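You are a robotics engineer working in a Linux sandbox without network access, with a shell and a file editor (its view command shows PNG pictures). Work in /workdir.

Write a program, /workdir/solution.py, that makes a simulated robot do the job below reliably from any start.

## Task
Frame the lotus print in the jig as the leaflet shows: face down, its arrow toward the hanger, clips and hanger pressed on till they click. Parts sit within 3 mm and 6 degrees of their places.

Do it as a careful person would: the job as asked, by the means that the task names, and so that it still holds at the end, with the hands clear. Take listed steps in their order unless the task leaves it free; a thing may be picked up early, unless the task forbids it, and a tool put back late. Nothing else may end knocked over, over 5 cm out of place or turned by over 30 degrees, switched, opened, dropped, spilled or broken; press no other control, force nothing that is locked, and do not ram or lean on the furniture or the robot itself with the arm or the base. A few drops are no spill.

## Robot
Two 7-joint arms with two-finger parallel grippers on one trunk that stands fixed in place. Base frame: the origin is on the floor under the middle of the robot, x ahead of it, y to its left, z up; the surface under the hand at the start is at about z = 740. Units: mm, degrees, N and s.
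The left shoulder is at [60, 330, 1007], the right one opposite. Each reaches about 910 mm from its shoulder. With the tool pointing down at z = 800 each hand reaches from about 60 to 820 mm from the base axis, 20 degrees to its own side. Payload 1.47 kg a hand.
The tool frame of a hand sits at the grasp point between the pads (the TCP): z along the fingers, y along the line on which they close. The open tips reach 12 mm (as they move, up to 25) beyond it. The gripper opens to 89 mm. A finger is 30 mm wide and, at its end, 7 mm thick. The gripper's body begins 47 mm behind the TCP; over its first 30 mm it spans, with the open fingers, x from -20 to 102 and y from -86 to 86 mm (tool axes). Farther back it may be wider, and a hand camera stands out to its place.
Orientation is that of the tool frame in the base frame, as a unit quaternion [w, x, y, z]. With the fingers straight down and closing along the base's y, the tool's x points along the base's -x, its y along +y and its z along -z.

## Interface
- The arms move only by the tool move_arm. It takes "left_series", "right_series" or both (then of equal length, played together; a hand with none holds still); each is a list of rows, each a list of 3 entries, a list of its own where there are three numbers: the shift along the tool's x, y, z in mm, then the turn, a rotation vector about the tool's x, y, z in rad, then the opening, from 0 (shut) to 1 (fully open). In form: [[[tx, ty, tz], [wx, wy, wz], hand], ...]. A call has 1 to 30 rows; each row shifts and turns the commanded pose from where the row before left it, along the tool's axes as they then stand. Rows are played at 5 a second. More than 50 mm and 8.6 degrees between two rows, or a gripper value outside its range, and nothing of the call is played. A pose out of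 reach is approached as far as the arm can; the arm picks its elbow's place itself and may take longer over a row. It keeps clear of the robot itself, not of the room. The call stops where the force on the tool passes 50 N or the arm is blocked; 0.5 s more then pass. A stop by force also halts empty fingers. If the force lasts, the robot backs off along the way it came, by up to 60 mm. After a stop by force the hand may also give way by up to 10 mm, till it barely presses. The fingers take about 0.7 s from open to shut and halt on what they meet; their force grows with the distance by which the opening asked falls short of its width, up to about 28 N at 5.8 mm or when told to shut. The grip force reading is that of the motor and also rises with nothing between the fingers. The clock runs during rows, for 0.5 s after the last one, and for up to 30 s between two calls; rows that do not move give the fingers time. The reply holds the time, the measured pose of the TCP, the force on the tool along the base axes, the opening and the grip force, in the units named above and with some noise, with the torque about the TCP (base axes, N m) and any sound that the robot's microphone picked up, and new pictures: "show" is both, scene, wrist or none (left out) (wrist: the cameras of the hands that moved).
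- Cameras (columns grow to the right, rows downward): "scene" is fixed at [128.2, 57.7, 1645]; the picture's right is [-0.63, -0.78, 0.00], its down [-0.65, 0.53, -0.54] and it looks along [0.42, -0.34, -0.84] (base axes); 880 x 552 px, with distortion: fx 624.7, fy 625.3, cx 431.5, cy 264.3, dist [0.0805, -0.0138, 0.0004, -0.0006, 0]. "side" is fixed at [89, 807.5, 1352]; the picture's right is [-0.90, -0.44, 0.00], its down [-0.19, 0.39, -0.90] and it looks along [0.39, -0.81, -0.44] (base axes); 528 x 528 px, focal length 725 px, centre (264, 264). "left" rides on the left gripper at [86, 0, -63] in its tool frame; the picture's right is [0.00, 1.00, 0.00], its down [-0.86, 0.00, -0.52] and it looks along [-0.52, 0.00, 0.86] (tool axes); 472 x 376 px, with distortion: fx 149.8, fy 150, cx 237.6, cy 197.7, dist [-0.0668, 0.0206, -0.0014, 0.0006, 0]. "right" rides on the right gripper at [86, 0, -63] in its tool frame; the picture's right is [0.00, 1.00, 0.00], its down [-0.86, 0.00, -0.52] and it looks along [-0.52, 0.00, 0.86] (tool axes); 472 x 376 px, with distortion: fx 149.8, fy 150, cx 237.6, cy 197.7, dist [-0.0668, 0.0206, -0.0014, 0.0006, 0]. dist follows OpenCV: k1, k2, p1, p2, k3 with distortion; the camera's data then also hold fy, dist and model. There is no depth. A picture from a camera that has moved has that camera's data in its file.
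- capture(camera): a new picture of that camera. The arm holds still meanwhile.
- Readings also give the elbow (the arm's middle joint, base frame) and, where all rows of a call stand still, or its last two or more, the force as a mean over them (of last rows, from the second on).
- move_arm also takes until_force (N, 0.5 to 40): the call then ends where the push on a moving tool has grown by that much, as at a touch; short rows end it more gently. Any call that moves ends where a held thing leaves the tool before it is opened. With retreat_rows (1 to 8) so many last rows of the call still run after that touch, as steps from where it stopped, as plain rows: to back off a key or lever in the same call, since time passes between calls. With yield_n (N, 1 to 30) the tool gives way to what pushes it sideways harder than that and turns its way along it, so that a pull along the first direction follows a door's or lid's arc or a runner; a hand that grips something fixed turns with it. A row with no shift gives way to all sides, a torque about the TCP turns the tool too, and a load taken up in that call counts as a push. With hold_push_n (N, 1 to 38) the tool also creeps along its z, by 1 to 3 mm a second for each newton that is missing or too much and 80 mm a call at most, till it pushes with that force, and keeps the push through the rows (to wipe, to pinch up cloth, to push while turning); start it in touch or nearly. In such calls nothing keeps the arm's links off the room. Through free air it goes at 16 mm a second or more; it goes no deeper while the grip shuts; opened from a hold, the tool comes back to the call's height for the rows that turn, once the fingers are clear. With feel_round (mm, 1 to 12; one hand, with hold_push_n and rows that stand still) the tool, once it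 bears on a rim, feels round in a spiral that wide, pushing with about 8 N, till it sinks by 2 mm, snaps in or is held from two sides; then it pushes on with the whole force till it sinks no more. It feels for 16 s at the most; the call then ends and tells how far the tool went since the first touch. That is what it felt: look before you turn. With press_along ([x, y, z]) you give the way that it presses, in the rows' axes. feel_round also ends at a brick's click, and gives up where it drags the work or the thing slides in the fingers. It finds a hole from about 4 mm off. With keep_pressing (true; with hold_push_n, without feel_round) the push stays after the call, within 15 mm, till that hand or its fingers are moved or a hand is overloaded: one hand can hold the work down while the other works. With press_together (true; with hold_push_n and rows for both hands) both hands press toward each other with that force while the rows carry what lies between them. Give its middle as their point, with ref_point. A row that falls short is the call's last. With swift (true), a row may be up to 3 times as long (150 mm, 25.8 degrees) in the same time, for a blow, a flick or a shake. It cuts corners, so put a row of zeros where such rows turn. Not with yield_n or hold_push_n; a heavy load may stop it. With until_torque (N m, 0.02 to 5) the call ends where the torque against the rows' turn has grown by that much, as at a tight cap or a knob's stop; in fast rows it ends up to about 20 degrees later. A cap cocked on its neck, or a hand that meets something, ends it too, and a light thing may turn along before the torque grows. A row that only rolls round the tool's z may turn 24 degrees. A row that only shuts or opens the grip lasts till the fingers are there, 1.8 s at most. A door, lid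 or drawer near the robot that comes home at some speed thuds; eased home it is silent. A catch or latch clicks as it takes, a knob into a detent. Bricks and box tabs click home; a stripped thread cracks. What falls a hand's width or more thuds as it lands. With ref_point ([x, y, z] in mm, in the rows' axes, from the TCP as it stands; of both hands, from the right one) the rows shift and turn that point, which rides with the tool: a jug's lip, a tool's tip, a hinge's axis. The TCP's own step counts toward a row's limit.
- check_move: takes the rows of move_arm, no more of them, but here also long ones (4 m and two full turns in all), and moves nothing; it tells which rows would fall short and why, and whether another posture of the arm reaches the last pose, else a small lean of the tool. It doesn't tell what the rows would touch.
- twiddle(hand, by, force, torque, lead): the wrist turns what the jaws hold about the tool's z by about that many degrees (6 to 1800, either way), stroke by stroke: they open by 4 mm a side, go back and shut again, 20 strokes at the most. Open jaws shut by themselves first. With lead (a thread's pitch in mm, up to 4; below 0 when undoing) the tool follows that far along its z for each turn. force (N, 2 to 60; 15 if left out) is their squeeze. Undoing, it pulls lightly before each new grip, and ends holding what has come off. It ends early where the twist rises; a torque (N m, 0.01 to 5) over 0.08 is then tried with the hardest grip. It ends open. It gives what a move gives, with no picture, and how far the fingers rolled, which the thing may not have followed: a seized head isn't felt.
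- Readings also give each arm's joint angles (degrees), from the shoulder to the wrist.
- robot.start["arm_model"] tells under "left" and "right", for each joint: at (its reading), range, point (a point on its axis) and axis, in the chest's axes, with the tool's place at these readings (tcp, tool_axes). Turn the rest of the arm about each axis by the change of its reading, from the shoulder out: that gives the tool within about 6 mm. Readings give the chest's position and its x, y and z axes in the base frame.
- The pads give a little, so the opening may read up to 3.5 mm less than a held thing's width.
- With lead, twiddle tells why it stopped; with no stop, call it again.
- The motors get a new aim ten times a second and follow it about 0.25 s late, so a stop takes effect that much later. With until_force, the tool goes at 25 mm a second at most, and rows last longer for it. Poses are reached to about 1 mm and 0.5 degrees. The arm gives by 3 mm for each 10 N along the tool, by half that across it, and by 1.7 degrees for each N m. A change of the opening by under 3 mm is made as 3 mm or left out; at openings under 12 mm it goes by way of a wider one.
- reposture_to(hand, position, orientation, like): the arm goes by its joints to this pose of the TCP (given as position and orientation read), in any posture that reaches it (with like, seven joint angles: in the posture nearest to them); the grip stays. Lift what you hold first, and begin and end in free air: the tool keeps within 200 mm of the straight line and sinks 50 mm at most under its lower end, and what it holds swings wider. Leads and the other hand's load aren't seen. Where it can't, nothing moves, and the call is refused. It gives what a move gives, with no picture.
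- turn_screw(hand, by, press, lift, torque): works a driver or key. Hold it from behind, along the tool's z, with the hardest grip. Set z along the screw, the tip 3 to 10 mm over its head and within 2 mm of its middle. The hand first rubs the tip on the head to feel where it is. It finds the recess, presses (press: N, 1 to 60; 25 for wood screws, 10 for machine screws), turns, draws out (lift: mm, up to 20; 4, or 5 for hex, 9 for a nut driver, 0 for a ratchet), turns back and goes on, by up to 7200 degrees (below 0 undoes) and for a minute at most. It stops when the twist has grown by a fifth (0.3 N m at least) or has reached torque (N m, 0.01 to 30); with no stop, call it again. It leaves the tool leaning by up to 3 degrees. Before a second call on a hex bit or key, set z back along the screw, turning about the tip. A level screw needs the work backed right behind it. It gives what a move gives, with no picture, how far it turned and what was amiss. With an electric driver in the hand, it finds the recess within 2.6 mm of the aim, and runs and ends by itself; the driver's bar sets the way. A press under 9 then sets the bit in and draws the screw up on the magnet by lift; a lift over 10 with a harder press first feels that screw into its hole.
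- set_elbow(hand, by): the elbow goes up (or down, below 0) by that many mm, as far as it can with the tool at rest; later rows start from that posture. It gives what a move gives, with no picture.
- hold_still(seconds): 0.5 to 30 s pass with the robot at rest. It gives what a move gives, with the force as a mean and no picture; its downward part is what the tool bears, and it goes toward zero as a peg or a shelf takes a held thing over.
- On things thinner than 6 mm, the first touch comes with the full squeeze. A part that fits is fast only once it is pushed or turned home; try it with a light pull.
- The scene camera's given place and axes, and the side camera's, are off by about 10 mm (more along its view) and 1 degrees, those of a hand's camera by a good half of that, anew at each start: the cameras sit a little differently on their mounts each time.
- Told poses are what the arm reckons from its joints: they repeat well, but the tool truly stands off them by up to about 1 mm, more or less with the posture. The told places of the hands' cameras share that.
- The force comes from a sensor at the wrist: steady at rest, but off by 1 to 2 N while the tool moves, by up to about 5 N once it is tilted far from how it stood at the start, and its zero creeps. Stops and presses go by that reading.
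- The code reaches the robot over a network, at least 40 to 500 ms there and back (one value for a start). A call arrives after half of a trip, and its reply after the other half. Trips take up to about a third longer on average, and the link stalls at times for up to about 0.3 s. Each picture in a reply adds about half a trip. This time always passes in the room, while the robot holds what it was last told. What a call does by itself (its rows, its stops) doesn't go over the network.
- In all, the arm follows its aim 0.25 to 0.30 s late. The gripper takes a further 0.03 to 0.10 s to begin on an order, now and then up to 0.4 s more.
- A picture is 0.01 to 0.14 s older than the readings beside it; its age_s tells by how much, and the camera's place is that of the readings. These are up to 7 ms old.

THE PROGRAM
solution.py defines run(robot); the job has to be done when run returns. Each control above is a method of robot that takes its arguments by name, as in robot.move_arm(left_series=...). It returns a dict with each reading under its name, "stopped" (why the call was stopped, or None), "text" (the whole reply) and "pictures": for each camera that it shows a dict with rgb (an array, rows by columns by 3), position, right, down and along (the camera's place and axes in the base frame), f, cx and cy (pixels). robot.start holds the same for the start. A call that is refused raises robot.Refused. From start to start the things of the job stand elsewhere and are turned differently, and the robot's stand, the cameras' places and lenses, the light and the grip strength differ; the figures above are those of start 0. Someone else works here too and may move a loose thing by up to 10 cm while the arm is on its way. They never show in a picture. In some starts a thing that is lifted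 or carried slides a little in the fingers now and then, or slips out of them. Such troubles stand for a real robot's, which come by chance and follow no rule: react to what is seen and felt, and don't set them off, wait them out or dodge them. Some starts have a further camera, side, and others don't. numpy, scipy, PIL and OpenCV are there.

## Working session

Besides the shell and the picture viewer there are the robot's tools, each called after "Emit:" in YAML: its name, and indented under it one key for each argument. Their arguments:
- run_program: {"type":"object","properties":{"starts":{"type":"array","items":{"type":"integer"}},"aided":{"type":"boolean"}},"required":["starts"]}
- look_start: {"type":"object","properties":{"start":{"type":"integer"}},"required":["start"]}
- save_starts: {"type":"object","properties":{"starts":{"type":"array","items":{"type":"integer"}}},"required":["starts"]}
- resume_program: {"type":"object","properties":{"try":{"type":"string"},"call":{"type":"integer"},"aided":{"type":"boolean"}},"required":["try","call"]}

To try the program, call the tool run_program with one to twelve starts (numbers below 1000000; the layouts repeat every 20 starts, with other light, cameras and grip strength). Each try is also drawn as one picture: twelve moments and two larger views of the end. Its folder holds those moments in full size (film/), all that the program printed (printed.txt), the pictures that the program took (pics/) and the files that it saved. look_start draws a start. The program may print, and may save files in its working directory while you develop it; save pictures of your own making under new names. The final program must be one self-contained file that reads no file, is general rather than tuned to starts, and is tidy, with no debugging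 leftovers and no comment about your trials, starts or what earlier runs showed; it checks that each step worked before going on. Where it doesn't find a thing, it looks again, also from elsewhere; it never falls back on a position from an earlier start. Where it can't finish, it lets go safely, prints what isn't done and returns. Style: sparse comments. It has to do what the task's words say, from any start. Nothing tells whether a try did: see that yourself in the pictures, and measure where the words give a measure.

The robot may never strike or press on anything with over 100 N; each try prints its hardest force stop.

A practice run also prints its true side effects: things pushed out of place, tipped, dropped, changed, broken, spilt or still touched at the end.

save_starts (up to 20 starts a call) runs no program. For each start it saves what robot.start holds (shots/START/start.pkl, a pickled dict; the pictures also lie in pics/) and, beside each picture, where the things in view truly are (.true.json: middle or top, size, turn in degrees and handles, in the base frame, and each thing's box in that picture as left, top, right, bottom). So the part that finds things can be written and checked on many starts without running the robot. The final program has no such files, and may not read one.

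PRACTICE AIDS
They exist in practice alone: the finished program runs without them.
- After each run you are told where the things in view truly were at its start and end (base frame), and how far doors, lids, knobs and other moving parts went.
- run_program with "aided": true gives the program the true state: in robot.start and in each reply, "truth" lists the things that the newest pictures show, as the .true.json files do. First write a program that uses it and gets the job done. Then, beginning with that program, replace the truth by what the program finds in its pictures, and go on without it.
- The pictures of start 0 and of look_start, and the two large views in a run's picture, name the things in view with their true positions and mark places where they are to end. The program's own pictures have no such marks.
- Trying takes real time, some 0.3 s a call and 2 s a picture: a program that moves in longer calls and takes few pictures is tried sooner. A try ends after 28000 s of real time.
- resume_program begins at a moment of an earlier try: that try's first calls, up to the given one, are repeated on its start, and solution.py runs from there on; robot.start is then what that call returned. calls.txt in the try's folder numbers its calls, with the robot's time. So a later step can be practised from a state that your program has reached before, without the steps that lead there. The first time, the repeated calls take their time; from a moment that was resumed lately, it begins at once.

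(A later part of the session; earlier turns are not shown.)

Emit:
run_program:
  starts: [60,61,62,63,64,65,66,67,68,69,70,71]

```text
start 60: the program ran to its end; ended at 1244 s after 567 calls; force stops 0; side effects: none; picture: runs/020_start60/film.png
truly, at the start (base frame, mm): green framing jig middle [558.0, -240.0, 750.0], turned -90.0 degrees; long frame bar middle [594.0, 140.0, 756.0], turned -2.0 degrees; pinned short frame bar middle [592.0, 74.0, 756.0], turned -2.0 degrees; long frame bar middle [513.0, 6.0, 756.0], turned -1.0 degrees; plain short frame bar middle [589.0, -58.0, 754.0], turned -2.0 degrees; clear pane middle [618.0, -546.0, 812.0], turned 90.0 degrees; cream window mount middle [618.0, -427.0, 811.0], turned 90.0 degrees; lotus print middle [618.0, -606.0, 811.0], turned 90.0 degrees; brown backing board middle [618.0, -485.0, 811.0], turned 174.0 degrees; red dovetail key middle [510.0, -455.0, 754.0], turned 0.0 degrees; red dovetail key middle [516.0, -515.0, 754.0], turned 87.0 degrees; red dovetail key middle [591.0, -460.0, 754.0], turned -160.0 degrees; red dovetail key middle [478.0, -372.0, 749.0], turned -122.0 degrees; black frame clip middle [422.0, -515.0, 755.0], turned 30.0 degrees; black frame clip middle [390.0, -444.0, 747.0], turned -176.0 degrees; black frame clip middle [561.0, -576.0, 755.0], turned -78.0 degrees
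truly, at the end (base frame, mm): green framing jig middle [557.0, -240.0, 750.0], turned -90.0 degrees; long frame bar middle [556.0, -164.0, 762.0], turned -180.0 degrees; pinned short frame bar middle [658.0, -240.0, 762.0], turned 90.0 degrees; long frame bar middle [557.0, -317.0, 762.0], turned 0.0 degrees; plain short frame bar middle [455.0, -240.0, 760.0], turned -90.0 degrees; clear pane middle [558.0, -242.0, 757.0], turned -90.0 degrees; cream window mount middle [557.0, -242.0, 760.0], turned -90.0 degrees; lotus print middle [555.0, -242.0, 762.0], turned -90.0 degrees; brown backing board middle [557.0, -242.0, 765.0], turned -90.0 degrees; red dovetail key middle [452.0, -161.0, 762.0], turned -137.0 degrees; red dovetail key middle [661.0, -319.0, 762.0], turned -132.0 degrees; red dovetail key middle [661.0, -161.0, 762.0], turned 137.0 degrees; red dovetail key middle [453.0, -319.0, 762.0], turned 136.0 degrees; black frame clip middle [602.0, -307.0, 775.0], turned 0.0 degrees; black frame clip middle [601.0, -173.0, 775.0], turned -180.0 degrees; black frame clip middle [511.0, -174.0, 775.0], turned -179.0 degrees
near left key the key does not find its place
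The print is framed.

start 61: the program ran to its end; ended at 1181 s after 503 calls; force stops 0; side effects: none; picture: runs/020_start61/film.png
truly, at the start (base frame, mm): green framing jig middle [508.0, -290.0, 750.0], turned -90.0 degrees; long frame bar middle [506.0, 93.0, 756.0], turned -3.0 degrees; pinned short frame bar middle [502.0, 27.0, 756.0], turned -3.0 degrees; long frame bar middle [498.0, -39.0, 756.0], turned -3.0 degrees; plain short frame bar middle [495.0, -105.0, 754.0], turned -3.0 degrees; clear pane middle [568.0, -597.0, 812.0], turned 90.0 degrees; cream window mount middle [568.0, -477.0, 811.0], turned 90.0 degrees; lotus print middle [568.0, -657.0, 811.0], turned 90.0 degrees; brown backing board middle [568.0, -535.0, 811.0], turned 174.0 degrees; red dovetail key middle [434.0, -566.0, 754.0], turned 43.0 degrees; red dovetail key middle [373.0, -559.0, 754.0], turned 0.0 degrees; red dovetail key middle [334.0, -534.0, 746.0], turned -109.0 degrees; black frame clip middle [395.0, -431.0, 747.0], turned -90.0 degrees; black frame clip middle [438.0, -475.0, 755.0], turned 126.0 degrees; black frame clip middle [342.0, -647.0, 747.0], turned -172.0 degrees; black frame clip middle [428.0, -606.0, 755.0], turned -90.0 degrees
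truly, at the end (base frame, mm): green framing jig middle [508.0, -290.0, 750.0], turned -90.0 degrees; long frame bar middle [508.0, -214.0, 762.0], turned -180.0 degrees; pinned short frame bar middle [609.0, -290.0, 762.0], turned 90.0 degrees; long frame bar middle [507.0, -366.0, 762.0], turned 0.0 degrees; plain short frame bar middle [406.0, -291.0, 760.0], turned -90.0 degrees; clear pane middle [509.0, -292.0, 757.0], turned -90.0 degrees; cream window mount middle [506.0, -292.0, 760.0], turned -90.0 degrees; lotus print middle [507.0, -291.0, 762.0], turned -90.0 degrees; brown backing board middle [507.0, -291.0, 765.0], turned -90.0 degrees; red dovetail key middle [611.0, -369.0, 762.0], turned 44.0 degrees; red dovetail key middle [612.0, -211.0, 762.0], turned -47.0 degrees; red dovetail key middle [403.0, -369.0, 762.0], turned 137.0 degrees; red dovetail key middle [404.0, -212.0, 762.0], turned -138.0 degrees; black frame clip middle [553.0, -224.0, 775.0], turned 179.0 degrees; black frame clip middle [463.0, -224.0, 775.0], turned 179.0 degrees; black frame clip middle [462.0, -357.0, 775.0], turned -1.0 degrees
far left key no key is to be found
far left key no key is to be found
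far left key no key is to be found
far left key no key is to be found
far left key no key is to be found
The print is framed.

start 62: the program ran to its end; ended at 1186 s after 545 calls; force stops 0; side effects: none; picture: runs/020_start62/film.png
truly, at the start (base frame, mm): green framing jig middle [608.0, -290.0, 750.0], turned -90.0 degrees; long frame bar middle [664.0, 96.0, 756.0], turned -9.0 degrees; pinned short frame bar middle [639.0, 31.0, 756.0], turned 172.0 degrees; long frame bar middle [643.0, -34.0, 756.0], turned -9.0 degrees; plain short frame bar middle [633.0, -99.0, 754.0], turned -9.0 degrees; clear pane middle [668.0, -597.0, 812.0], turned 90.0 degrees; cream window mount middle [668.0, -477.0, 811.0], turned 90.0 degrees; lotus print middle [668.0, -657.0, 811.0], turned 90.0 degrees; brown backing board middle [668.0, -535.0, 811.0], turned 176.0 degrees; red dovetail key middle [538.0, -612.0, 754.0], turned -108.0 degrees; red dovetail key middle [489.0, -607.0, 754.0], turned -28.0 degrees; red dovetail key middle [451.0, -516.0, 754.0], turned -161.0 degrees; red dovetail key middle [512.0, -472.0, 754.0], turned -91.0 degrees; black frame clip middle [552.0, -445.0, 755.0], turned 67.0 degrees; black frame clip middle [528.0, -512.0, 755.0], turned -90.0 degrees; black frame clip middle [441.0, -649.0, 747.0], turned -172.0 degrees
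truly, at the end (base frame, mm): green framing jig middle [663.0, -302.0, 750.0], turned -90.0 degrees; long frame bar middle [662.0, -226.0, 762.0], turned 180.0 degrees; pinned short frame bar middle [763.0, -302.0, 762.0], turned 90.0 degrees; long frame bar middle [661.0, -378.0, 762.0], turned 0.0 degrees; plain short frame bar middle [561.0, -301.0, 760.0], turned -90.0 degrees; clear pane middle [662.0, -303.0, 757.0], turned -90.0 degrees; cream window mount middle [661.0, -303.0, 760.0], turned -90.0 degrees; lotus print middle [661.0, -303.0, 762.0], turned -90.0 degrees; brown backing board middle [662.0, -303.0, 765.0], turned -90.0 degrees; red dovetail key middle [766.0, -223.0, 762.0], turned -43.0 degrees; red dovetail key middle [558.0, -380.0, 762.0], turned 132.0 degrees; red dovetail key middle [558.0, -223.0, 762.0], turned -135.0 degrees; red dovetail key middle [765.0, -381.0, 762.0], turned 45.0 degrees; black frame clip middle [616.0, -368.0, 775.0], turned 1.0 degrees; black frame clip middle [706.0, -368.0, 775.0], turned 0.0 degrees; black frame clip middle [617.0, -235.0, 775.0], turned -179.0 degrees
far right key the key does not find its place
The print is framed.

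start 63: the program ran to its end; ended at 1304 s after 590 calls; force stops 0; side effects: none; picture: runs/020_start63/film.png
truly, at the start (base frame, mm): green framing jig middle [558.0, -190.0, 750.0], turned -90.0 degrees; long frame bar middle [560.0, 196.0, 756.0], turned 10.0 degrees; pinned short frame bar middle [571.0, 131.0, 756.0], turned 10.0 degrees; long frame bar middle [582.0, 66.0, 756.0], turned 10.0 degrees; plain short frame bar middle [562.0, -5.0, 754.0], turned -171.0 degrees; clear pane middle [589.0, -498.0, 812.0], turned 88.0 degrees; cream window mount middle [594.0, -378.0, 811.0], turned 88.0 degrees; lotus print middle [587.0, -558.0, 811.0], turned 88.0 degrees; brown backing board middle [592.0, -436.0, 811.0], turned 175.0 degrees; red dovetail key middle [418.0, -315.0, 746.0], turned 169.0 degrees; red dovetail key middle [398.0, -520.0, 754.0], turned -87.0 degrees; red dovetail key middle [458.0, -457.0, 754.0], turned -21.0 degrees; red dovetail key middle [573.0, -408.0, 754.0], turned 107.0 degrees; black frame clip middle [446.0, -376.0, 755.0], turned 75.0 degrees; black frame clip middle [507.0, -341.0, 755.0], turned -67.0 degrees; black frame clip middle [463.0, -419.0, 755.0], turned 105.0 degrees
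truly, at the end (base frame, mm): green framing jig middle [558.0, -190.0, 750.0], turned -90.0 degrees; long frame bar middle [557.0, -113.0, 762.0], turned -180.0 degrees; pinned short frame bar middle [660.0, -189.0, 762.0], turned 90.0 degrees; long frame bar middle [557.0, -266.0, 762.0], turned 0.0 degrees; plain short frame bar middle [456.0, -189.0, 760.0], turned -90.0 degrees; clear pane middle [559.0, -191.0, 757.0], turned -90.0 degrees; cream window mount middle [557.0, -191.0, 760.0], turned -90.0 degrees; lotus print middle [558.0, -191.0, 762.0], turned -90.0 degrees; brown backing board middle [556.0, -191.0, 765.0], turned -90.0 degrees; red dovetail key middle [662.0, -268.0, 762.0], turned 45.0 degrees; red dovetail key middle [453.0, -111.0, 762.0], turned -136.0 degrees; red dovetail key middle [453.0, -268.0, 762.0], turned -49.0 degrees; red dovetail key middle [662.0, -110.0, 762.0], turned 139.0 degrees; black frame clip middle [602.0, -257.0, 775.0], turned -3.0 degrees; black frame clip middle [602.0, -123.0, 775.0], turned -179.0 degrees; black frame clip middle [512.0, -123.0, 775.0], turned -180.0 degrees
near right key the key slipped out of the fingers
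near right clip the clip slipped out of the fingers
near right clip the clip slipped out of the fingers
near left clip the clip is not where it was
hanger the hanger slipped out of the fingers
hanger the hanger was missed by the fingers
hanger no hanger can be reached
hanger no hanger can be reached
hanger no hanger can be reached
Not done: the hanger is not in place

start 64: the program ran to its end; ended at 922 s after 458 calls; force stops 0; side effects: none; picture: runs/020_start64/film.png
truly, at the start (base frame, mm): green framing jig middle [508.0, -190.0, 750.0], turned -90.0 degrees; long frame bar middle [497.0, 191.0, 756.0], turned -8.0 degrees; pinned short frame bar middle [488.0, 126.0, 756.0], turned -8.0 degrees; long frame bar middle [478.0, 61.0, 756.0], turned -8.0 degrees; plain short frame bar middle [469.0, -5.0, 754.0], turned -8.0 degrees; clear pane middle [568.0, -497.0, 812.0], turned 90.0 degrees; cream window mount middle [568.0, -377.0, 811.0], turned 90.0 degrees; lotus print middle [568.0, -557.0, 811.0], turned 90.0 degrees; brown backing board middle [568.0, -435.0, 811.0], turned 175.0 degrees; red dovetail key middle [354.0, -377.0, 754.0], turned 135.0 degrees; red dovetail key middle [371.0, -331.0, 746.0], turned -16.0 degrees; red dovetail key middle [452.0, -331.0, 746.0], turned -175.0 degrees; red dovetail key middle [388.0, -543.0, 754.0], turned 11.0 degrees; black frame clip middle [354.0, -418.0, 755.0], turned -156.0 degrees; black frame clip middle [576.0, -408.0, 755.0], turned 84.0 degrees; black frame clip middle [448.0, -468.0, 755.0], turned -159.0 degrees
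truly, at the end (base frame, mm): green framing jig middle [508.0, -190.0, 750.0], turned -90.0 degrees; long frame bar middle [508.0, -115.0, 762.0], turned 180.0 degrees; pinned short frame bar middle [609.0, -190.0, 762.0], turned 90.0 degrees; long frame bar middle [509.0, -266.0, 762.0], turned 0.0 degrees; plain short frame bar middle [406.0, -190.0, 760.0], turned -90.0 degrees; clear pane middle [507.0, -192.0, 757.0], turned -90.0 degrees; cream window mount middle [507.0, -192.0, 760.0], turned -90.0 degrees; lotus print middle [508.0, -192.0, 762.0], turned -90.0 degrees; brown backing board middle [508.0, -192.0, 765.0], turned -90.0 degrees; red dovetail key middle [613.0, -269.0, 762.0], turned 49.0 degrees; red dovetail key middle [404.0, -269.0, 762.0], turned -43.0 degrees; red dovetail key middle [612.0, -111.0, 762.0], turned 136.0 degrees; red dovetail key middle [404.0, -112.0, 762.0], turned 42.0 degrees; black frame clip middle [464.0, -257.0, 775.0], turned 0.0 degrees; black frame clip middle [553.0, -124.0, 775.0], turned -179.0 degrees; black frame clip middle [464.0, -124.0, 775.0], turned -177.0 degrees
The print is framed.

start 65: the program ran to its end; ended at 1163 s after 490 calls; force stops 0; side effects: none; picture: runs/020_start65/film.png
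truly, at the start (base frame, mm): green framing jig middle [558.0, -240.0, 750.0], turned -90.0 degrees; long frame bar middle [544.0, 127.0, 756.0], turned -4.0 degrees; pinned short frame bar middle [539.0, 61.0, 756.0], turned -4.0 degrees; long frame bar middle [534.0, -5.0, 756.0], turned -4.0 degrees; plain short frame bar middle [529.0, -71.0, 754.0], turned -4.0 degrees; clear pane middle [618.0, -546.0, 812.0], turned 90.0 degrees; cream window mount middle [618.0, -427.0, 811.0], turned 90.0 degrees; lotus print middle [618.0, -606.0, 811.0], turned 90.0 degrees; brown backing board middle [618.0, -485.0, 811.0], turned 178.0 degrees; red dovetail key middle [426.0, -391.0, 754.0], turned -179.0 degrees; red dovetail key middle [522.0, -577.0, 754.0], turned -133.0 degrees; red dovetail key middle [378.0, -468.0, 746.0], turned -78.0 degrees; red dovetail key middle [572.0, -396.0, 754.0], turned 128.0 degrees; black frame clip middle [465.0, -438.0, 755.0], turned -80.0 degrees; black frame clip middle [505.0, -467.0, 755.0], turned 167.0 degrees; black frame clip middle [372.0, -558.0, 746.0], turned 112.0 degrees
truly, at the end (base frame, mm): green framing jig middle [558.0, -240.0, 750.0], turned -90.0 degrees; long frame bar middle [558.0, -164.0, 762.0], turned -180.0 degrees; pinned short frame bar middle [660.0, -240.0, 762.0], turned 90.0 degrees; long frame bar middle [558.0, -316.0, 762.0], turned 0.0 degrees; plain short frame bar middle [456.0, -240.0, 760.0], turned -90.0 degrees; clear pane middle [557.0, -242.0, 757.0], turned -90.0 degrees; cream window mount middle [558.0, -242.0, 760.0], turned -90.0 degrees; lotus print middle [559.0, -242.0, 762.0], turned -90.0 degrees; brown backing board middle [559.0, -241.0, 765.0], turned -90.0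 degrees; red dovetail key middle [662.0, -319.0, 762.0], turned -135.0 degrees; red dovetail key middle [662.0, -161.0, 762.0], turned -45.0 degrees; red dovetail key middle [454.0, -319.0, 762.0], turned -42.0 degrees; red dovetail key middle [454.0, -162.0, 762.0], turned 42.0 degrees; black frame clip middle [603.0, -173.0, 775.0], turned 180.0 degrees; black frame clip middle [513.0, -174.0, 775.0], turned 180.0 degrees; black frame clip middle [513.0, -307.0, 775.0], turned 0.0 degrees
right bar the long bar slipped out of the fingers
far left key the key is not where it was
far left key the key is not where it was
far left key the key is not where it was
far left key the key is not where it was
far left key the key is not where it was
The print is framed.

start 66: the program ran to its end; ended at 1198 s after 542 calls; force stops 0; side effects: none; picture: runs/020_start66/film.png
truly, at the start (base frame, mm): green framing jig middle [558.0, -190.0, 750.0], turned -90.0 degrees; long frame bar middle [569.0, 194.0, 756.0], turned -4.0 degrees; pinned short frame bar middle [564.0, 128.0, 756.0], turned -4.0 degrees; long frame bar middle [559.0, 62.0, 756.0], turned -4.0 degrees; plain short frame bar middle [554.0, -4.0, 754.0], turned -4.0 degrees; clear pane middle [618.0, -497.0, 812.0], turned 90.0 degrees; cream window mount middle [618.0, -377.0, 811.0], turned 90.0 degrees; lotus print middle [618.0, -557.0, 811.0], turned 90.0 degrees; brown backing board middle [618.0, -435.0, 811.0], turned 176.0 degrees; red dovetail key middle [451.0, -413.0, 754.0], turned -32.0 degrees; red dovetail key middle [390.0, -361.0, 746.0], turned -85.0 degrees; red dovetail key middle [440.0, -352.0, 754.0], turned -90.0 degrees; red dovetail key middle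 [554.0, -459.0, 754.0], turned -172.0 degrees; black frame clip middle [403.0, -542.0, 755.0], turned -158.0 degrees; black frame clip middle [485.0, -319.0, 746.0], turned -1.0 degrees; black frame clip middle [501.0, -412.0, 755.0], turned 140.0 degrees
truly, at the end (base frame, mm): green framing jig middle [558.0, -190.0, 750.0], turned -90.0 degrees; long frame bar middle [558.0, -114.0, 762.0], turned -180.0 degrees; pinned short frame bar middle [659.0, -189.0, 762.0], turned 90.0 degrees; long frame bar middle [558.0, -266.0, 762.0], turned 0.0 degrees; plain short frame bar middle [456.0, -191.0, 760.0], turned -90.0 degrees; clear pane middle [559.0, -192.0, 757.0], turned -90.0 degrees; cream window mount middle [557.0, -192.0, 760.0], turned -90.0 degrees; lotus print middle [558.0, -191.0, 762.0], turned -90.0 degrees; brown backing board middle [557.0, -191.0, 765.0], turned -90.0 degrees; red dovetail key middle [662.0, -268.0, 762.0], turned -133.0 degrees; red dovetail key middle [453.0, -270.0, 762.0], turned -43.0 degrees; red dovetail key middle [453.0, -112.0, 762.0], turned 44.0 degrees; red dovetail key middle [662.0, -110.0, 762.0], turned -42.0 degrees; black frame clip middle [512.0, -257.0, 775.0], turned 2.0 degrees; black frame clip middle [513.0, -124.0, 775.0], turned 179.0 degrees; black frame clip middle [603.0, -123.0, 775.0], turned -179.0 degrees
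far left key no key is to be found
far left key no key is to be found
mount the mount slipped out of the fingers
near right clip the clip slipped out of the fingers
The print is framed.

start 67: the program ran to its end; ended at 1252 s after 600 calls; force stops 0; side effects: none; picture: runs/020_start67/film.png
truly, at the start (base frame, mm): green framing jig middle [508.0, -190.0, 750.0], turned -90.0 degrees; long frame bar middle [485.0, 188.0, 756.0], turned 8.0 degrees; pinned short frame bar middle [494.0, 123.0, 756.0], turned 8.0 degrees; long frame bar middle [503.0, 57.0, 756.0], turned 8.0 degrees; plain short frame bar middle [534.0, -1.0, 754.0], turned 2.0 degrees; clear pane middle [568.0, -497.0, 812.0], turned 90.0 degrees; cream window mount middle [568.0, -377.0, 811.0], turned 90.0 degrees; lotus print middle [568.0, -557.0, 811.0], turned 90.0 degrees; brown backing board middle [568.0, -435.0, 811.0], turned 178.0 degrees; red dovetail key middle [420.0, -418.0, 754.0], turned 126.0 degrees; red dovetail key middle [334.0, -362.0, 749.0], turned 148.0 degrees; red dovetail key middle [560.0, -405.0, 754.0], turned -79.0 degrees; red dovetail key middle [514.0, -405.0, 754.0], turned -135.0 degrees; black frame clip middle [428.0, -365.0, 755.0], turned -90.0 degrees; black frame clip middle [460.0, -317.0, 746.0], turned -36.0 degrees; black frame clip middle [502.0, -338.0, 755.0], turned -35.0 degrees
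truly, at the end (base frame, mm): green framing jig middle [508.0, -190.0, 750.0], turned -90.0 degrees; long frame bar middle [509.0, -114.0, 762.0], turned -180.0 degrees; pinned short frame bar middle [610.0, -190.0, 762.0], turned 90.0 degrees; long frame bar middle [507.0, -266.0, 762.0], turned 0.0 degrees; plain short frame bar middle [406.0, -191.0, 760.0], turned -90.0 degrees; clear pane middle [509.0, -192.0, 757.0], turned -90.0 degrees; cream window mount middle [509.0, -191.0, 760.0], turned -90.0 degrees; lotus print middle [509.0, -191.0, 762.0], turned -90.0 degrees; brown backing board middle [509.0, -191.0, 765.0], turned -90.0 degrees; red dovetail key middle [403.0, -269.0, 762.0], turned -43.0 degrees; red dovetail key middle [404.0, -112.0, 762.0], turned -139.0 degrees; red dovetail key middle [612.0, -111.0, 762.0], turned 135.0 degrees; red dovetail key middle [612.0, -269.0, 762.0], turned 45.0 degrees; black frame clip middle [554.0, -124.0, 775.0], turned -180.0 degrees; black frame clip middle [464.0, -124.0, 775.0], turned -180.0 degrees; black frame clip middle [463.0, -257.0, 775.0], turned -1.0 degrees
near right key the key slipped out of the fingers
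near right key the key does not find its place
The print is framed.

start 68: the program ran to its end; ended at 1087 s after 430 calls; force stops 0; side effects: none; picture: runs/020_start68/film.png
truly, at the start (base frame, mm): green framing jig middle [504.0, -335.0, 750.0], turned 83.0 degrees; long frame bar middle [525.0, 46.0, 756.0], turned 4.0 degrees; pinned short frame bar middle [529.0, -20.0, 756.0], turned 4.0 degrees; long frame bar middle [533.0, -86.0, 756.0], turned 4.0 degrees; plain short frame bar middle [538.0, -151.0, 754.0], turned 4.0 degrees; clear pane middle [618.0, -646.0, 812.0], turned 90.0 degrees; cream window mount middle [618.0, -527.0, 811.0], turned 90.0 degrees; lotus print middle [618.0, -706.0, 811.0], turned 90.0 degrees; brown backing board middle [618.0, -585.0, 811.0], turned 177.0 degrees; red dovetail key middle [483.0, -589.0, 754.0], turned -34.0 degrees; red dovetail key middle [533.0, -613.0, 754.0], turned 51.0 degrees; red dovetail key middle [451.0, -629.0, 754.0], turned 178.0 degrees; red dovetail key middle [389.0, -634.0, 750.0], turned 34.0 degrees; black frame clip middle [468.0, -498.0, 755.0], turned 138.0 degrees; black frame clip middle [494.0, -551.0, 755.0], turned 115.0 degrees; black frame clip middle [405.0, -570.0, 755.0], turned 11.0 degrees
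truly, at the end (base frame, mm): green framing jig middle [504.0, -335.0, 750.0], turned 83.0 degrees; long frame bar middle [514.0, -260.0, 762.0], turned 173.0 degrees; pinned short frame bar middle [604.0, -349.0, 762.0], turned 83.0 degrees; long frame bar middle [495.0, -411.0, 762.0], turned -7.0 degrees; plain short frame bar middle [403.0, -323.0, 760.0], turned -97.0 degrees; clear pane middle [503.0, -337.0, 757.0], turned -97.0 degrees; cream window mount middle [503.0, -337.0, 760.0], turned -97.0 degrees; lotus print middle [505.0, -337.0, 762.0], turned -97.0 degrees; brown backing board middle [503.0, -336.0, 765.0], turned -97.0 degrees; red dovetail key middle [598.0, -427.0, 762.0], turned -141.0 degrees; red dovetail key middle [617.0, -271.0, 762.0], turned -56.0 degrees; red dovetail key middle [410.0, -244.0, 762.0], turned 35.0 degrees; red dovetail key middle [391.0, -401.0, 762.0], turned 130.0 degrees; black frame clip middle [451.0, -396.0, 775.0], turned -7.0 degrees; black frame clip middle [468.0, -264.0, 775.0], turned 172.0 degrees; black frame clip middle [557.0, -275.0, 775.0], turned 174.0 degrees
The print is framed.

start 69: the program ran to its end; ended at 1238 s after 544 calls; force stops 0; side effects: none; picture: runs/020_start69/film.png
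truly, at the start (base frame, mm): green framing jig middle [458.0, -290.0, 750.0], turned -90.0 degrees; long frame bar middle [471.0, 78.0, 756.0], turned 5.0 degrees; pinned short frame bar middle [458.0, 1.0, 756.0], turned 6.0 degrees; long frame bar middle [483.0, -53.0, 756.0], turned 5.0 degrees; plain short frame bar middle [489.0, -119.0, 754.0], turned 5.0 degrees; clear pane middle [508.0, -617.0, 812.0], turned 87.0 degrees; cream window mount middle [515.0, -497.0, 811.0], turned 87.0 degrees; lotus print middle [505.0, -677.0, 811.0], turned 87.0 degrees; brown backing board middle [512.0, -556.0, 811.0], turned 172.0 degrees; red dovetail key middle [415.0, -515.0, 754.0], turned -67.0 degrees; red dovetail key middle [393.0, -612.0, 754.0], turned -104.0 degrees; red dovetail key middle [316.0, -569.0, 754.0], turned -3.0 degrees; red dovetail key middle [451.0, -435.0, 746.0], turned 173.0 degrees; black frame clip middle [376.0, -478.0, 755.0], turned -93.0 degrees; black frame clip middle [374.0, -525.0, 755.0], turned -93.0 degrees; black frame clip middle [310.0, -603.0, 755.0], turned -99.0 degrees
truly, at the end (base frame, mm): green framing jig middle [458.0, -290.0, 750.0], turned -90.0 degrees; long frame bar middle [458.0, -214.0, 762.0], turned -180.0 degrees; pinned short frame bar middle [559.0, -290.0, 762.0], turned 90.0 degrees; long frame bar middle [457.0, -366.0, 762.0], turned 0.0 degrees; plain short frame bar middle [356.0, -290.0, 760.0], turned -90.0 degrees; clear pane middle [458.0, -292.0, 757.0], turned -90.0 degrees; cream window mount middle [457.0, -292.0, 760.0], turned -90.0 degrees; lotus print middle [457.0, -292.0, 762.0], turned -90.0 degrees; brown backing board middle [457.0, -291.0, 765.0], turned -90.0 degrees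; red dovetail key middle [561.0, -211.0, 762.0], turned 135.0 degrees; red dovetail key middle [561.0, -369.0, 762.0], turned 45.0 degrees; red dovetail key middle [353.0, -369.0, 762.0], turned -48.0 degrees; red dovetail key middle [353.0, -211.0, 762.0], turned 44.0 degrees; black frame clip middle [502.0, -357.0, 775.0], turned 0.0 degrees; black frame clip middle [413.0, -223.0, 775.0], turned -180.0 degrees; black frame clip middle [412.0, -357.0, 775.0], turned 0.0 degrees
far right key the key does not find its place
near left clip the clip is not where it was
far right clip the clip was missed by the fingers
The print is framed.

start 70: the program ran to its end; ended at 1122 s after 551 calls; force stops 0; side effects: none; picture: runs/020_start70/film.png
truly, at the start (base frame, mm): green framing jig middle [508.0, -190.0, 750.0], turned -90.0 degrees; long frame bar middle [494.0, 183.0, 756.0], turned -6.0 degrees; pinned short frame bar middle [487.0, 117.0, 756.0], turned -6.0 degrees; long frame bar middle [480.0, 51.0, 756.0], turned -6.0 degrees; plain short frame bar middle [472.0, -14.0, 754.0], turned -6.0 degrees; clear pane middle [568.0, -497.0, 812.0], turned 90.0 degrees; cream window mount middle [568.0, -377.0, 811.0], turned 90.0 degrees; lotus print middle [568.0, -557.0, 811.0], turned 90.0 degrees; brown backing board middle [568.0, -435.0, 811.0], turned 175.0 degrees; red dovetail key middle [338.0, -366.0, 746.0], turned -13.0 degrees; red dovetail key middle [406.0, -416.0, 754.0], turned 6.0 degrees; red dovetail key middle [373.0, -459.0, 754.0], turned 0.0 degrees; red dovetail key middle [378.0, -380.0, 754.0], turned 121.0 degrees; black frame clip middle [477.0, -318.0, 746.0], turned -24.0 degrees; black frame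 clip middle [552.0, -328.0, 746.0], turned -9.0 degrees; black frame clip middle [378.0, -522.0, 755.0], turned 72.0 degrees
truly, at the end (base frame, mm): green framing jig middle [508.0, -190.0, 750.0], turned -90.0 degrees; long frame bar middle [509.0, -113.0, 762.0], turned -180.0 degrees; pinned short frame bar middle [610.0, -189.0, 762.0], turned 90.0 degrees; long frame bar middle [509.0, -266.0, 762.0], turned 0.0 degrees; plain short frame bar middle [406.0, -190.0, 760.0], turned -90.0 degrees; clear pane middle [507.0, -192.0, 757.0], turned -90.0 degrees; cream window mount middle [508.0, -192.0, 760.0], turned -90.0 degrees; lotus print middle [508.0, -191.0, 762.0], turned -90.0 degrees; brown backing board middle [507.0, -191.0, 765.0], turned -90.0 degrees; red dovetail key middle [404.0, -111.0, 762.0], turned 43.0 degrees; red dovetail key middle [613.0, -110.0, 762.0], turned -46.0 degrees; red dovetail key middle [404.0, -269.0, 762.0], turned 137.0 degrees; red dovetail key middle [613.0, -268.0, 762.0], turned 49.0 degrees; black frame clip middle [464.0, -123.0, 775.0], turned -180.0 degrees; black frame clip middle [464.0, -257.0, 775.0], turned -1.0 degrees; black frame clip middle [554.0, -123.0, 775.0], turned -179.0 degrees
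The print is framed.

start 71: the program ran to its end; ended at 1016 s after 447 calls; force stops 0; side effects: none; picture: runs/020_start71/film.png
truly, at the start (base frame, mm): green framing jig middle [558.0, -190.0, 750.0], turned -90.0 degrees; long frame bar middle [575.0, 194.0, 756.0], turned 11.0 degrees; pinned short frame bar middle [588.0, 130.0, 756.0], turned 11.0 degrees; long frame bar middle [601.0, 65.0, 756.0], turned 11.0 degrees; plain short frame bar middle [579.0, -15.0, 754.0], turned -167.0 degrees; clear pane middle [618.0, -496.0, 812.0], turned 90.0 degrees; cream window mount middle [618.0, -377.0, 811.0], turned 90.0 degrees; lotus print middle [618.0, -556.0, 811.0], turned 90.0 degrees; brown backing board middle [618.0, -435.0, 811.0], turned 177.0 degrees; red dovetail key middle [384.0, -482.0, 749.0], turned -14.0 degrees; red dovetail key middle [400.0, -529.0, 754.0], turned -109.0 degrees; red dovetail key middle [498.0, -476.0, 754.0], turned -135.0 degrees; red dovetail key middle [495.0, -524.0, 754.0], turned -106.0 degrees; black frame clip middle [420.0, -437.0, 755.0], turned 157.0 degrees; black frame clip middle [626.0, -342.0, 755.0], turned -58.0 degrees; black frame clip middle [555.0, -342.0, 755.0], turned -32.0 degrees
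truly, at the end (base frame, mm): green framing jig middle [558.0, -190.0, 750.0], turned -90.0 degrees; long frame bar middle [558.0, -115.0, 762.0], turned 180.0 degrees; pinned short frame bar middle [659.0, -190.0, 762.0], turned 90.0 degrees; long frame bar middle [557.0, -266.0, 762.0], turned 0.0 degrees; plain short frame bar middle [456.0, -190.0, 760.0], turned -90.0 degrees; clear pane middle [557.0, -192.0, 757.0], turned -90.0 degrees; cream window mount middle [557.0, -191.0, 760.0], turned -90.0 degrees; lotus print middle [556.0, -191.0, 762.0], turned -90.0 degrees; brown backing board middle [558.0, -191.0, 765.0], turned -90.0 degrees; red dovetail key middle [453.0, -269.0, 762.0], turned -45.0 degrees; red dovetail key middle [453.0, -112.0, 762.0], turned -138.0 degrees; red dovetail key middle [661.0, -269.0, 762.0], turned -135.0 degrees; red dovetail key middle [662.0, -112.0, 762.0], turned -42.0 degrees; black frame clip middle [602.0, -124.0, 775.0], turned 179.0 degrees; black frame clip middle [602.0, -257.0, 775.0], turned 0.0 degrees; black frame clip middle [512.0, -257.0, 775.0], turned 0.0 degrees
near right clip the clip is not where it was
The print is framed.
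```

View /workdir/runs/020_start60/film.png

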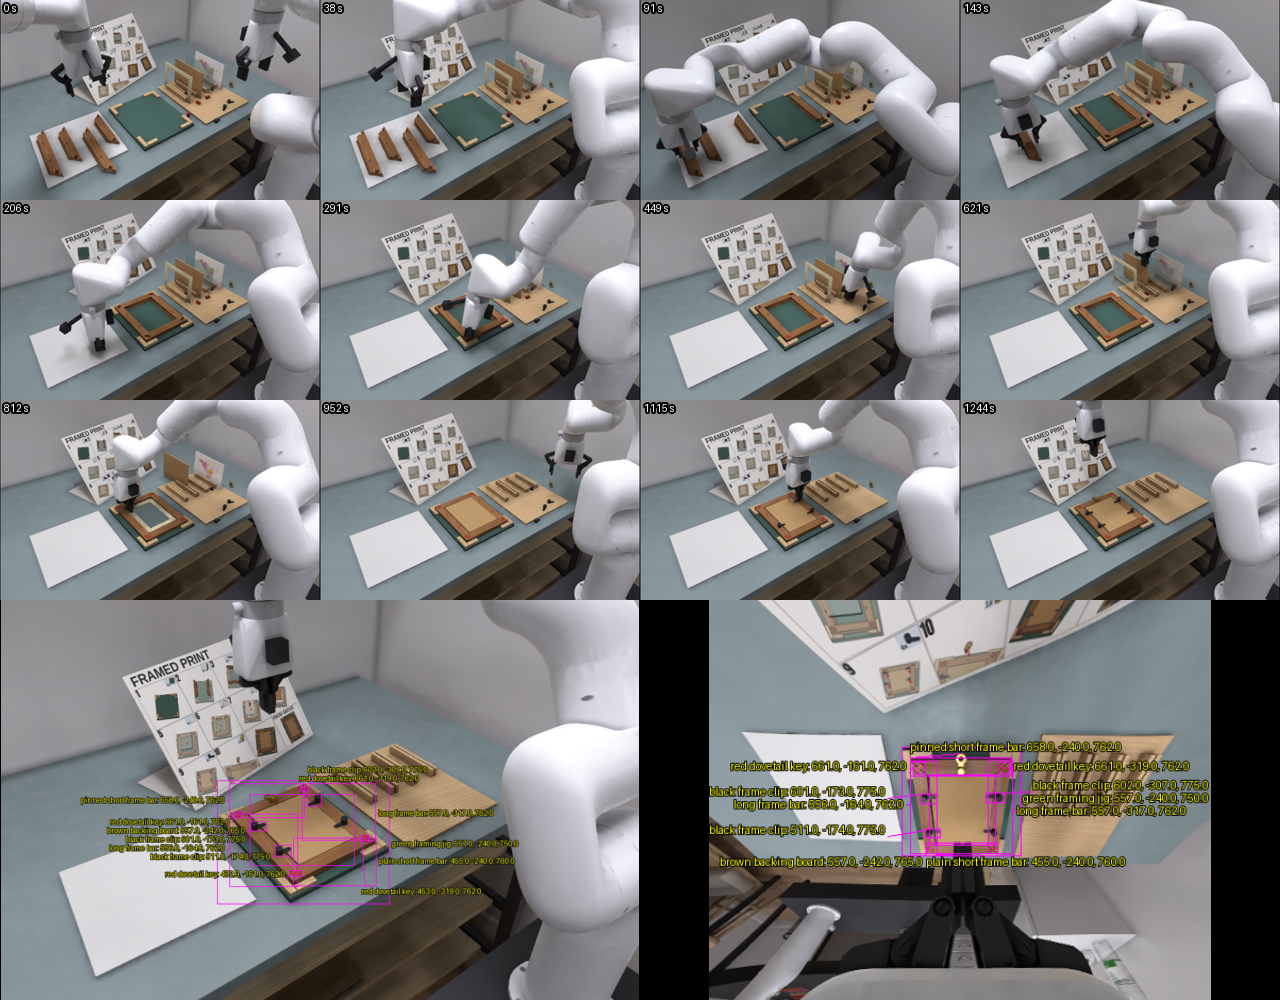

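```bash
cd /workdir; cp -r src src_ctx9a; grep "\] part \|CKPT\|Trouble:\|Lost:" runs/020_start61/log.txt | awk '/CKPT pane/{exit} {print}' | sed 's/  */ /g' | cut -c1-150 | head -50; sed -n '/^def spot_parts/,$p' src/p4_find.py
```

```text
[c26 p18] part key (333.4 -533.8 746.3 y71.0 t0.0) [1.38 1.63 1.35 1.36] 0.45
[c26 p18] part key (372.9 -558.8 754.4 y0.1 t0.0) [1.54 1.51 1.31 1.57] 0.11
[c26 p18] part key (434.0 -565.8 754.4 y43.2 t0.0) [1.41 1.16 1.43 1.32] 0.15
[c26 p18] part hanger (487.0 -747.5 747.3 y-171.7 t0.0) [1.14 0.96 0.94 0.94] 0.64
[c26 p18] part clip (420.3 -605.8 755.4 y-0.7 t0.0) [1.41 1.26 1.72 1.39] -0.67
[c26 p18] part clip (444.8 -469.6 755.4 y-143.5 t0.0) [1.4 0.91 0.98 1.37] -0.29
[c26 p18] part clip (386.6 -431.0 747.3 y0.6 t0.0) [1.39 0.81 1.89 1.61] 0.35
[c26 p18] part clip (341.1 -638.6 747.3 y-83.0 t0.0) [1.46 1.23 1.52 1.33] -0.41
[c26 p18] CKPT right bar 26
[c37 p21] CKPT left bar 37
[c47 p24] CKPT near bar 47
[c56 p27] CKPT far bar 56
[c71 p30] CKPT near right key 71
[c73 p32] part key (372.7 -558.4 754.4 y179.8 t0.0) [1.28 1.23] 0.73
[c86 p34] CKPT near left key 86
[c88 p36] part key (333.5 -534.2 746.3 y70.9 t0.0) [1.29 1.21] 1.78
[c100 p38] CKPT far right key 100
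[c103 p40] part key (433.5 -566.3 755.8 y42.6 t9.5) [1.18 1.33] -0.15
[c116 p43] part key (425.7 -59.7 752.3 y41.7 t0.0) [1.22 1.22] 1.36
[c128 p45] CKPT far left key 128
[c137 p53] part hanger (487.0 -747.8 747.3 y-171.6 t0.0) [1.1 0.86 0.93 0.94] 0.98
[c137 p53] part clip (444.9 -469.7 755.5 y-143.1 t0.0) [1.4 0.82 1.01 1.43] -0.3
[c137 p53] part clip (420.5 -605.9 755.5 y-0.0 t0.0) [1.35 0.62 1.49 1.43] -0.46
[c137 p53] part clip (386.5 -431.1 747.3 y0.5 t0.0) [1.23 0.79 1.79 1.38] 0.58
[c137 p53] part clip (341.0 -638.8 747.3 y-82.4 t0.0) [1.44 0.84 1.44 1.14] 0.12
<run_path>.Trouble: no key is to be found
[c153 p67] part hanger (487.0 -747.5 747.3 y-170.5 t0.0) [1.13 0.98 0.95 0.94] 0.66
[c153 p67] part clip (420.5 -605.8 755.5 y0.4 t0.0) [1.38 0.57 1.58 1.54] -0.26
[c153 p67] part clip (445.0 -469.6 755.5 y-143.6 t0.0) [1.37 0.98 0.91 1.43] -0.32
[c153 p67] part clip (341.1 -638.7 747.3 y-82.1 t0.0) [1.43 1. 1.51 1.19] -0.05
[c153 p67] part clip (386.7 -430.8 747.3 y1.0 t0.0) [1.05 0.92 1.85 1.44] 0.28
<run_path>.Trouble: no key is to be found
[c168 p81] part hanger (487.0 -747.6 747.3 y-171.3 t0.0) [1.14 0.92 0.92 0.92] 1.0
[c168 p81] part clip (445.2 -469.7 755.5 y-143.9 t0.0) [1.45 0.9 0.93 1.41] -0.78
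[c168 p81] part clip (420.4 -605.9 755.5 y0.1 t0.0) [1.36 0.85 1.56 1.37] -0.02
[c168 p81] part clip (386.9 -430.9 747.3 y-0.0 t0.0) [1.49 0.82 1.86 1.65] -0.09
[c168 p81] part clip (341.2 -638.7 747.3 y-83.2 t0.0) [1.4 1. 1.55 1.25] -0.03
<run_path>.Trouble: no key is to be found
[c183 p95] part hanger (487.1 -747.8 747.3 y-171.8 t0.0) [1.1 0.93 0.92 0.92] 1.1
[c183 p95] part clip (420.3 -605.9 755.5 y-0.1 t0.0) [1.28 0.81 1.42 1.34] -0.03
[c183 p95] part clip (445.2 -469.8 755.5 y-143.6 t0.0) [1.39 0.62 0.99 1.43] -0.41
[c183 p95] part clip (386.9 -431.1 747.3 y0.5 t0.0) [1.27 0.61 1.78 1.49] 0.32
[c183 p95] part clip (341.4 -638.7 747.3 y-83.4 t0.0) [1.47 1. 1.43 1.14] -0.09
<run_path>.Trouble: no key is to be found
[c198 p109] part hanger (487.0 -747.7 747.3 y-171.4 t0.0) [1.1 0.87 0.94 0.92] 1.09
[c198 p109] part clip (420.1 -605.9 755.6 y-0.1 t0.0) [1.28 0.8 1.44 1.44] 0.19
[c198 p109] part clip (445.1 -469.6 755.6 y-143.4 t0.0) [1.39 0.62 0.83 1.41] -1.11
[c198 p109] part clip (341.2 -638.7 747.3 y-83.6 t0.0) [1.48 1.12 1.45 1.24] 0.15
[c198 p109] part clip (386.8 -430.8 747.3 y0.3 t0.0) [1.13 0.59 1.82 1.38] -0.28
[c198 p109] part clip (488.1 -654.8 747.3 y20.6 t22.6) [0.49 0.09] -9.39
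def spot_parts(views, kind, points, scene):
    """Places on the ground points where the views agree on this kind's colour, as (strength, point), best first."""
    layers = []
    for view in views:
        weight = np.linalg.norm(points - view.camera[:3, 3], axis=-1) ** -1.5 * 200 ** 1.5
        layers.append((view.sample(LOOKS[kind](*chroma(view.image)), points, scene), weight))
    total = sum(np.nan_to_num(layer) * weight for layer, weight in layers)
    layer = (total / (0.15 + sum(np.isfinite(layer) * weight for layer, weight in layers))).astype(np.float32)
    step = np.linalg.norm(points[1, 0, :2] - points[0, 0, :2])
    layer = cv2.GaussianBlur(layer, (0, 0), 3 / step) - 0.6 * cv2.GaussianBlur(layer, (0, 0), 12 / step)
    found = []
    while len(found) < 8 and layer.max() > 0.15:
        at = np.unravel_index(layer.argmax(), layer.shape)
        found.append((float(layer[at]), points[at]))
        layer[np.linalg.norm((points - points[at])[..., :2], axis=-1) < (13 if kind == "key" else 19)] = 0
    return found


def attitudes(kind):
    """The ways in which a small part may lie, as (rotation, how unusual that is)."""
    if kind == "key":
        level = [(0, 0), (90, 0), (0, 90)]
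        tipped = [(30, 0), (60, 0)] + [(roll, 25) for roll in range(0, 180, 30)] + [(roll, 55) for roll in range(0, 180, 45)]
    else:
        level = [(0, 0), (180, 0), (90, 0), (-90, 0)]
        tipped = [(0, 22), (0, -22), (180, 35), (180, -25), (0, -75), (0, 75)]
        tipped += [(side * roll, pitch) for side in (1, -1) for roll, pitch in ((90, 28), (90, -28), (45, 0), (135, 0))]
    return [(turn(Z * yaw) @ turn(Y * pitch) @ turn(X * roll), odd)
            for odd, ways in ((0, level), (1, tipped)) for roll, pitch in ways
            for yaw in range(0, 180 if kind == "key" and not odd else 360, 20 if odd else 12)]


class Patch:
    """The piece of a picture round a point, as evidence per pixel for a small part of one kind."""

    def __init__(self, view, kind, point, scene):
        self.view, self.body = view, PARTS[kind]
        distance = np.linalg.norm(point - view.camera[:3, 3])
        self.size = int(np.ptp(view.project(point + 26 * np.r_[np.eye(3), -np.eye(3)]), axis=0).max()) + 1
        self.slack = self.size // 4
        self.corner = view.project(point).round() - self.size // 2
        uv = self.corner + np.stack(np.meshgrid(*[np.arange(-self.slack, self.size + self.slack)] * 2), -1)
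        a, b, light = chroma(view.image)
        feature = {"key": a, "clip": -light, "hanger": b}[kind]
        slope = np.array(np.gradient(feature))
        slope /= np.sqrt((slope ** 2).sum(0) + 0.05 ** 2)
        layer = 2 * LOOKS[kind](a, b, light) - 1 - 3 * (np.gradient(slope[0], axis=0) + np.gradient(slope[1], axis=1))
        layer = cv2.remap(np.where(view.blind(2), 0, layer).astype(np.float32), *uv.astype(np.float32).transpose(2, 0, 1), cv2.INTER_NEAREST)
        rays = view.rays(uv[::2, ::2])
        hidden = np.min([body.depth(view.seen(T), rays) for body, T in scene] + [np.full(len(rays), np.inf)], 0) < distance - 10
        hidden = cv2.resize(hidden.reshape(len(uv[::2]), -1).astype(np.uint8), layer.shape, interpolation=cv2.INTER_NEAREST)
        self.layer = layer * (cv2.dilate(hidden, np.ones((3, 3))) == 0)
        self.to_camera = inv(view.camera)

    def silhouette(self, T):
        mask = np.zeros((3 * self.size,) * 2, np.uint8)
        uv = (((self.view.pixels(apply(self.to_camera @ T, self.body.corners)) - self.corner) * 3 + 1) * 8).astype(np.int32)
        for corners in np.split(uv, np.cumsum([len(V) for V in self.body.prisms])[:-1]):
            cv2.fillConvexPoly(mask, cv2.convexHull(corners), 255, shift=3)
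        return cv2.resize(mask, (self.size,) * 2, interpolation=cv2.INTER_AREA).astype(np.float32) / 255

    def evidence(self, T):
        """Evidence for pose T, and the most that its size allows."""
        mask = self.silhouette(T)
        return np.array([(mask * self.layer[self.slack:-self.slack, self.slack:-self.slack]).sum(), mask.sum()])


def find_part(views, kind, point, scene, ground):
    """Pose of a small part near a point, and how sure that is (about 1 and up for a real one)."""
    views = [view for view in views if view.shows(point, scene)]
    views = sorted(views, key=lambda view: np.linalg.norm(view.camera[:3, 3] - point))[:4]
    patches = [Patch(view, kind, point, scene) for view in views]
    if not patches:
        return None, 0.0
    across = np.arange(-11, 11.1)
    shifts = np.array(list(itertools.product(across, across, (-4.5, -1.5, 1.5, 4.5)))).reshape(len(across), -1, 3)
    moved = [(view.project(point + shifts) - view.project(point) + patch.slack).astype(np.float32) for view, patch in zip(views, patches)]
    tries = []
    for R, odd in attitudes(kind):
        T = shift(*point) @ R @ shift(*-part_middle(kind))
        score = sum(cv2.remap(cv2.matchTemplate(patch.layer, patch.silhouette(T), cv2.TM_CCORR), uv[..., 0], uv[..., 1], cv2.INTER_LINEAR)
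                    for patch, uv in zip(patches, moved))
        tries.append((score.max() * (1 - 0.01 * odd), odd, shift(*shifts.reshape(-1, 3)[score.argmax()]) @ T))
    tries.sort(key=lambda item: -item[0])
    results = []
    for _, odd, T in [item for item in tries if item[1]][:5] + [item for item in tries if not item[1]][:4]:
        for spread in (10, 10), (0.01, 8 if kind != "key" and abs(T[2, 2]) < 0.5 else 0.01):
            U = fit_lying(views, kind, T, scene, spread)
            evidence, area = np.array([patch.evidence(U) for patch in patches]).T
            points = apply(U, WIRES[kind])
            gap = min((points[:, 2] - ground.height(points, 1)).min(), 8)
            usual = not odd and spread[0] < 1
            results.append((evidence.sum() * (1 + 0.03 * usual - 0.03 * np.clip(gap - 1.5, 0, 6)), evidence / (area + 1), U))
            if odd:
                break
    _, sure, T = max(results, key=lambda item: item[0])
    middle = T[:3, 3]
    gap = apply(T, WIRES[kind])[:, 2].min() - ground.height(middle)
    sight = middle - np.mean([view.camera[:3, 3] for view in views], 0)
    T = shift(*-sight / sight[2] * (gap if abs(gap) < 3.7 else 1)) @ T
    log('part', kind, P(T), sure, gap)  #dbg
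    return T, float(np.sort(sure)[len(sure) // 3])


def fit_lying(views, kind, T, scene, spread):
    """Edge fit of a small part that turns freely about the vertical, and by the spreads about its level axes."""
    level = flat(*T[:3, 3], yaw_of(T))

    def place(x):
        return nudge(level, x) @ inv(level) @ T

    x, _, _ = fit(views, lambda x, view: [(PARTS[kind], view.seen(place(x)))], [3, 3, 3, *spread, 12], scene, (3, 2, 1.5), 2)
    return place(x)
```

```bash
cd /workdir; for s in 61 65 66; do echo == $s; grep "\] part key\|CKPT\|Trouble:\|Lost:\|make room\|raked\|slid\|last look\|pinch\|take key\| rack (" runs/020_start$s/log.txt | awk '/ rack \(/{print} /CKPT far left key/{p=1} /CKPT pane/{p=0} /CKPT parts/{p=1} /CKPT near right clip/{exit} p' | sed 's/  */ /g' | cut -c1-150 | head -34; done
```

```text
== 61
[c13 p8] rack (508.6 -562.9 748.3 y0.0 t0.0) (508.5 -564.0 748.3 y0.2 t0.0) 0.86
[c128 p45] CKPT far left key 128
<run_path>.Trouble: no key is to be found
<run_path>.Trouble: no key is to be found
<run_path>.Trouble: no key is to be found
<run_path>.Trouble: no key is to be found
<run_path>.Trouble: no key is to be found
[c326 p130] CKPT parts 326
[c333 p136] part key (527.3 -618.6 754.6 y-0.4 t0.0) [1.27 0.91 1.25 0.75] 0.68
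[c333 p136] CKPT far left key 333
[c335 p138] part key (526.9 -619.2 754.6 y-1.5 t0.0) [1.16 1.16] 1.95
[c335 p138] pinch key (526.9 -619.2 754.6 y-1.5 t0.0) (18, 26, True) -91.0 [0. 0. 0.] [ 6. -0. 25.1]
[c336 p139] last look key 1.08 354.44
[c338 p139] take key 18 18.1 [-0.09 0.88 -0.32] [ 0.2 -0.3 0.3]
== 65
[c13 p8] rack (558.5 -513.2 748.3 y0.0 t0.0) (558.1 -514.8 748.3 y0.1 t0.0) 0.81
[c137 p51] CKPT far left key 137
[c141 p53] part key (522.2 -577.4 756.8 y48.2 t14.8) [ 1.41 -0.3 ] 1.39
[c141 p53] part key (522.2 -577.4 756.8 y48.2 t14.8) [ 1.41 -0.3 ] 1.39
<run_path>.Lost: the key is not where it was
[c145 p56] part key (522.2 -577.3 754.4 y47.3 t0.0) [1.38 1.59 1.59] 1.38
[c147 p58] part key (522.1 -577.6 756.6 y48.7 t13.3) [-0.18 1.11] -0.4
[c147 p58] part key (522.1 -577.6 756.6 y48.7 t13.3) [-0.18 1.11] -0.4
<run_path>.Lost: the key is not where it was
[c151 p61] part key (522.4 -577.2 754.4 y47.8 t0.0) [1.59 1.36 1.64] 2.0
[c153 p63] part key (522.2 -577.2 755.9 y48.0 t8.1) [-0.31 1.39] 2.02
[c153 p63] part key (522.2 -577.2 755.8 y48.3 t7.8) [-0.3 1.39] 1.95
<run_path>.Lost: the key is not where it was
[c157 p66] part key (522.3 -577.4 754.4 y47.8 t0.0) [1.62 1.43 1.67] 1.68
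[c159 p68] part key (522.0 -577.4 755.1 y48.6 t4.2) [-0.17 1.28] 1.85
[c159 p68] part key (522.0 -577.4 755.1 y48.6 t4.2) [-0.17 1.28] 1.85
<run_path>.Lost: the key is not where it was
[c163 p71] part key (522.4 -577.3 754.4 y47.9 t0.0) [1.57 1.36 1.64] 2.12
[c165 p73] part key (522.0 -577.4 756.1 y50.1 t10.9) [-0.23 1.25] 0.07
[c165 p73] part key (522.0 -577.6 756.2 y49.4 t12.0) [-0.2 1.21] 0.12
<run_path>.Lost: the key is not where it was
[c288 p88] CKPT parts 288
[c295 p94] part key (522.0 -577.2 754.4 y46.9 t0.0) [1.39 1.27 1.47 1.33] 0.84
[c295 p94] CKPT far left key 295
[c297 p96] part key (522.1 -577.5 754.4 y46.8 t0.0) [1.18 1.14] 1.52
[c297 p96] pinch key (522.1 -577.5 754.4 y46.8 t0.0) (18, 26, True) 137.0 [-0. -0. -0.] [ 0. -0. 25.1]
[c298 p97] last look key 1.2 326.0
[c300 p97] take key 18 18.1 [ 0.33 0.31 -0.13] [-0.1 0.2 0.3]
== 66
[c13 p8] rack (558.2 -463.0 748.1 y0.0 t0.0) (558.0 -464.2 748.1 y0.1 t0.0) 0.86
[c107 p42] CKPT far left key 107
[c117 p50] part key (554.1 -458.5 754.3 y6.5 t0.0) [ 1.34 1.58 0.22 -0.37] 1.16
<run_path>.Trouble: no key is to be found
[c132 p64] part key (554.2 -458.5 754.3 y7.7 t0.0) [ 1.23 1.51 0.21 -0.39] 0.99
<run_path>.Trouble: no key is to be found
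[c148 p78] part key (554.0 -458.6 754.4 y7.2 t0.0) [ 1.3 1.61 0.52 -0.36] 0.98
[c150 p80] part key (553.3 -459.3 754.4 y7.4 t0.0) [1.38 1.23] -3.39
[c150 p80] make room [-4.24 5.4 6.19] 5.93 {'backing': np.float64(56.21542979340155), 'pane': np.float64(56.21542979340155), 'print': np.float64(30.21
[c156 p81] slid backing 56.22 56.6 [-0.8 0.3 -1.6]
[c164 p82] slid pane 56.22 56.8 [-0.7 -0.1 -1. ]
[c172 p83] slid print 30.22 30.2 [-0.7 0.7 -0.7]
[c181 p84] raked 0.72 [ 0.32 -0.1 2.15] [0.5 0.2 1.6]
[c184 p86] part key (506.5 -458.1 754.4 y179.4 t0.0) [1.21 1.15] 0.92
[c184 p86] pinch key (506.5 -458.1 754.4 y179.4 t0.0) (18, 26, True) 89.0 [-0. 0. 0.] [ 0. 0. 25.1]
[c186 p87] last look key 1.25 323.78
[c188 p87] take key 18 18.0 [0.49 0.41 0.89] [-0.2 0.3 -0.4]
[c340 p116] CKPT parts 340
```

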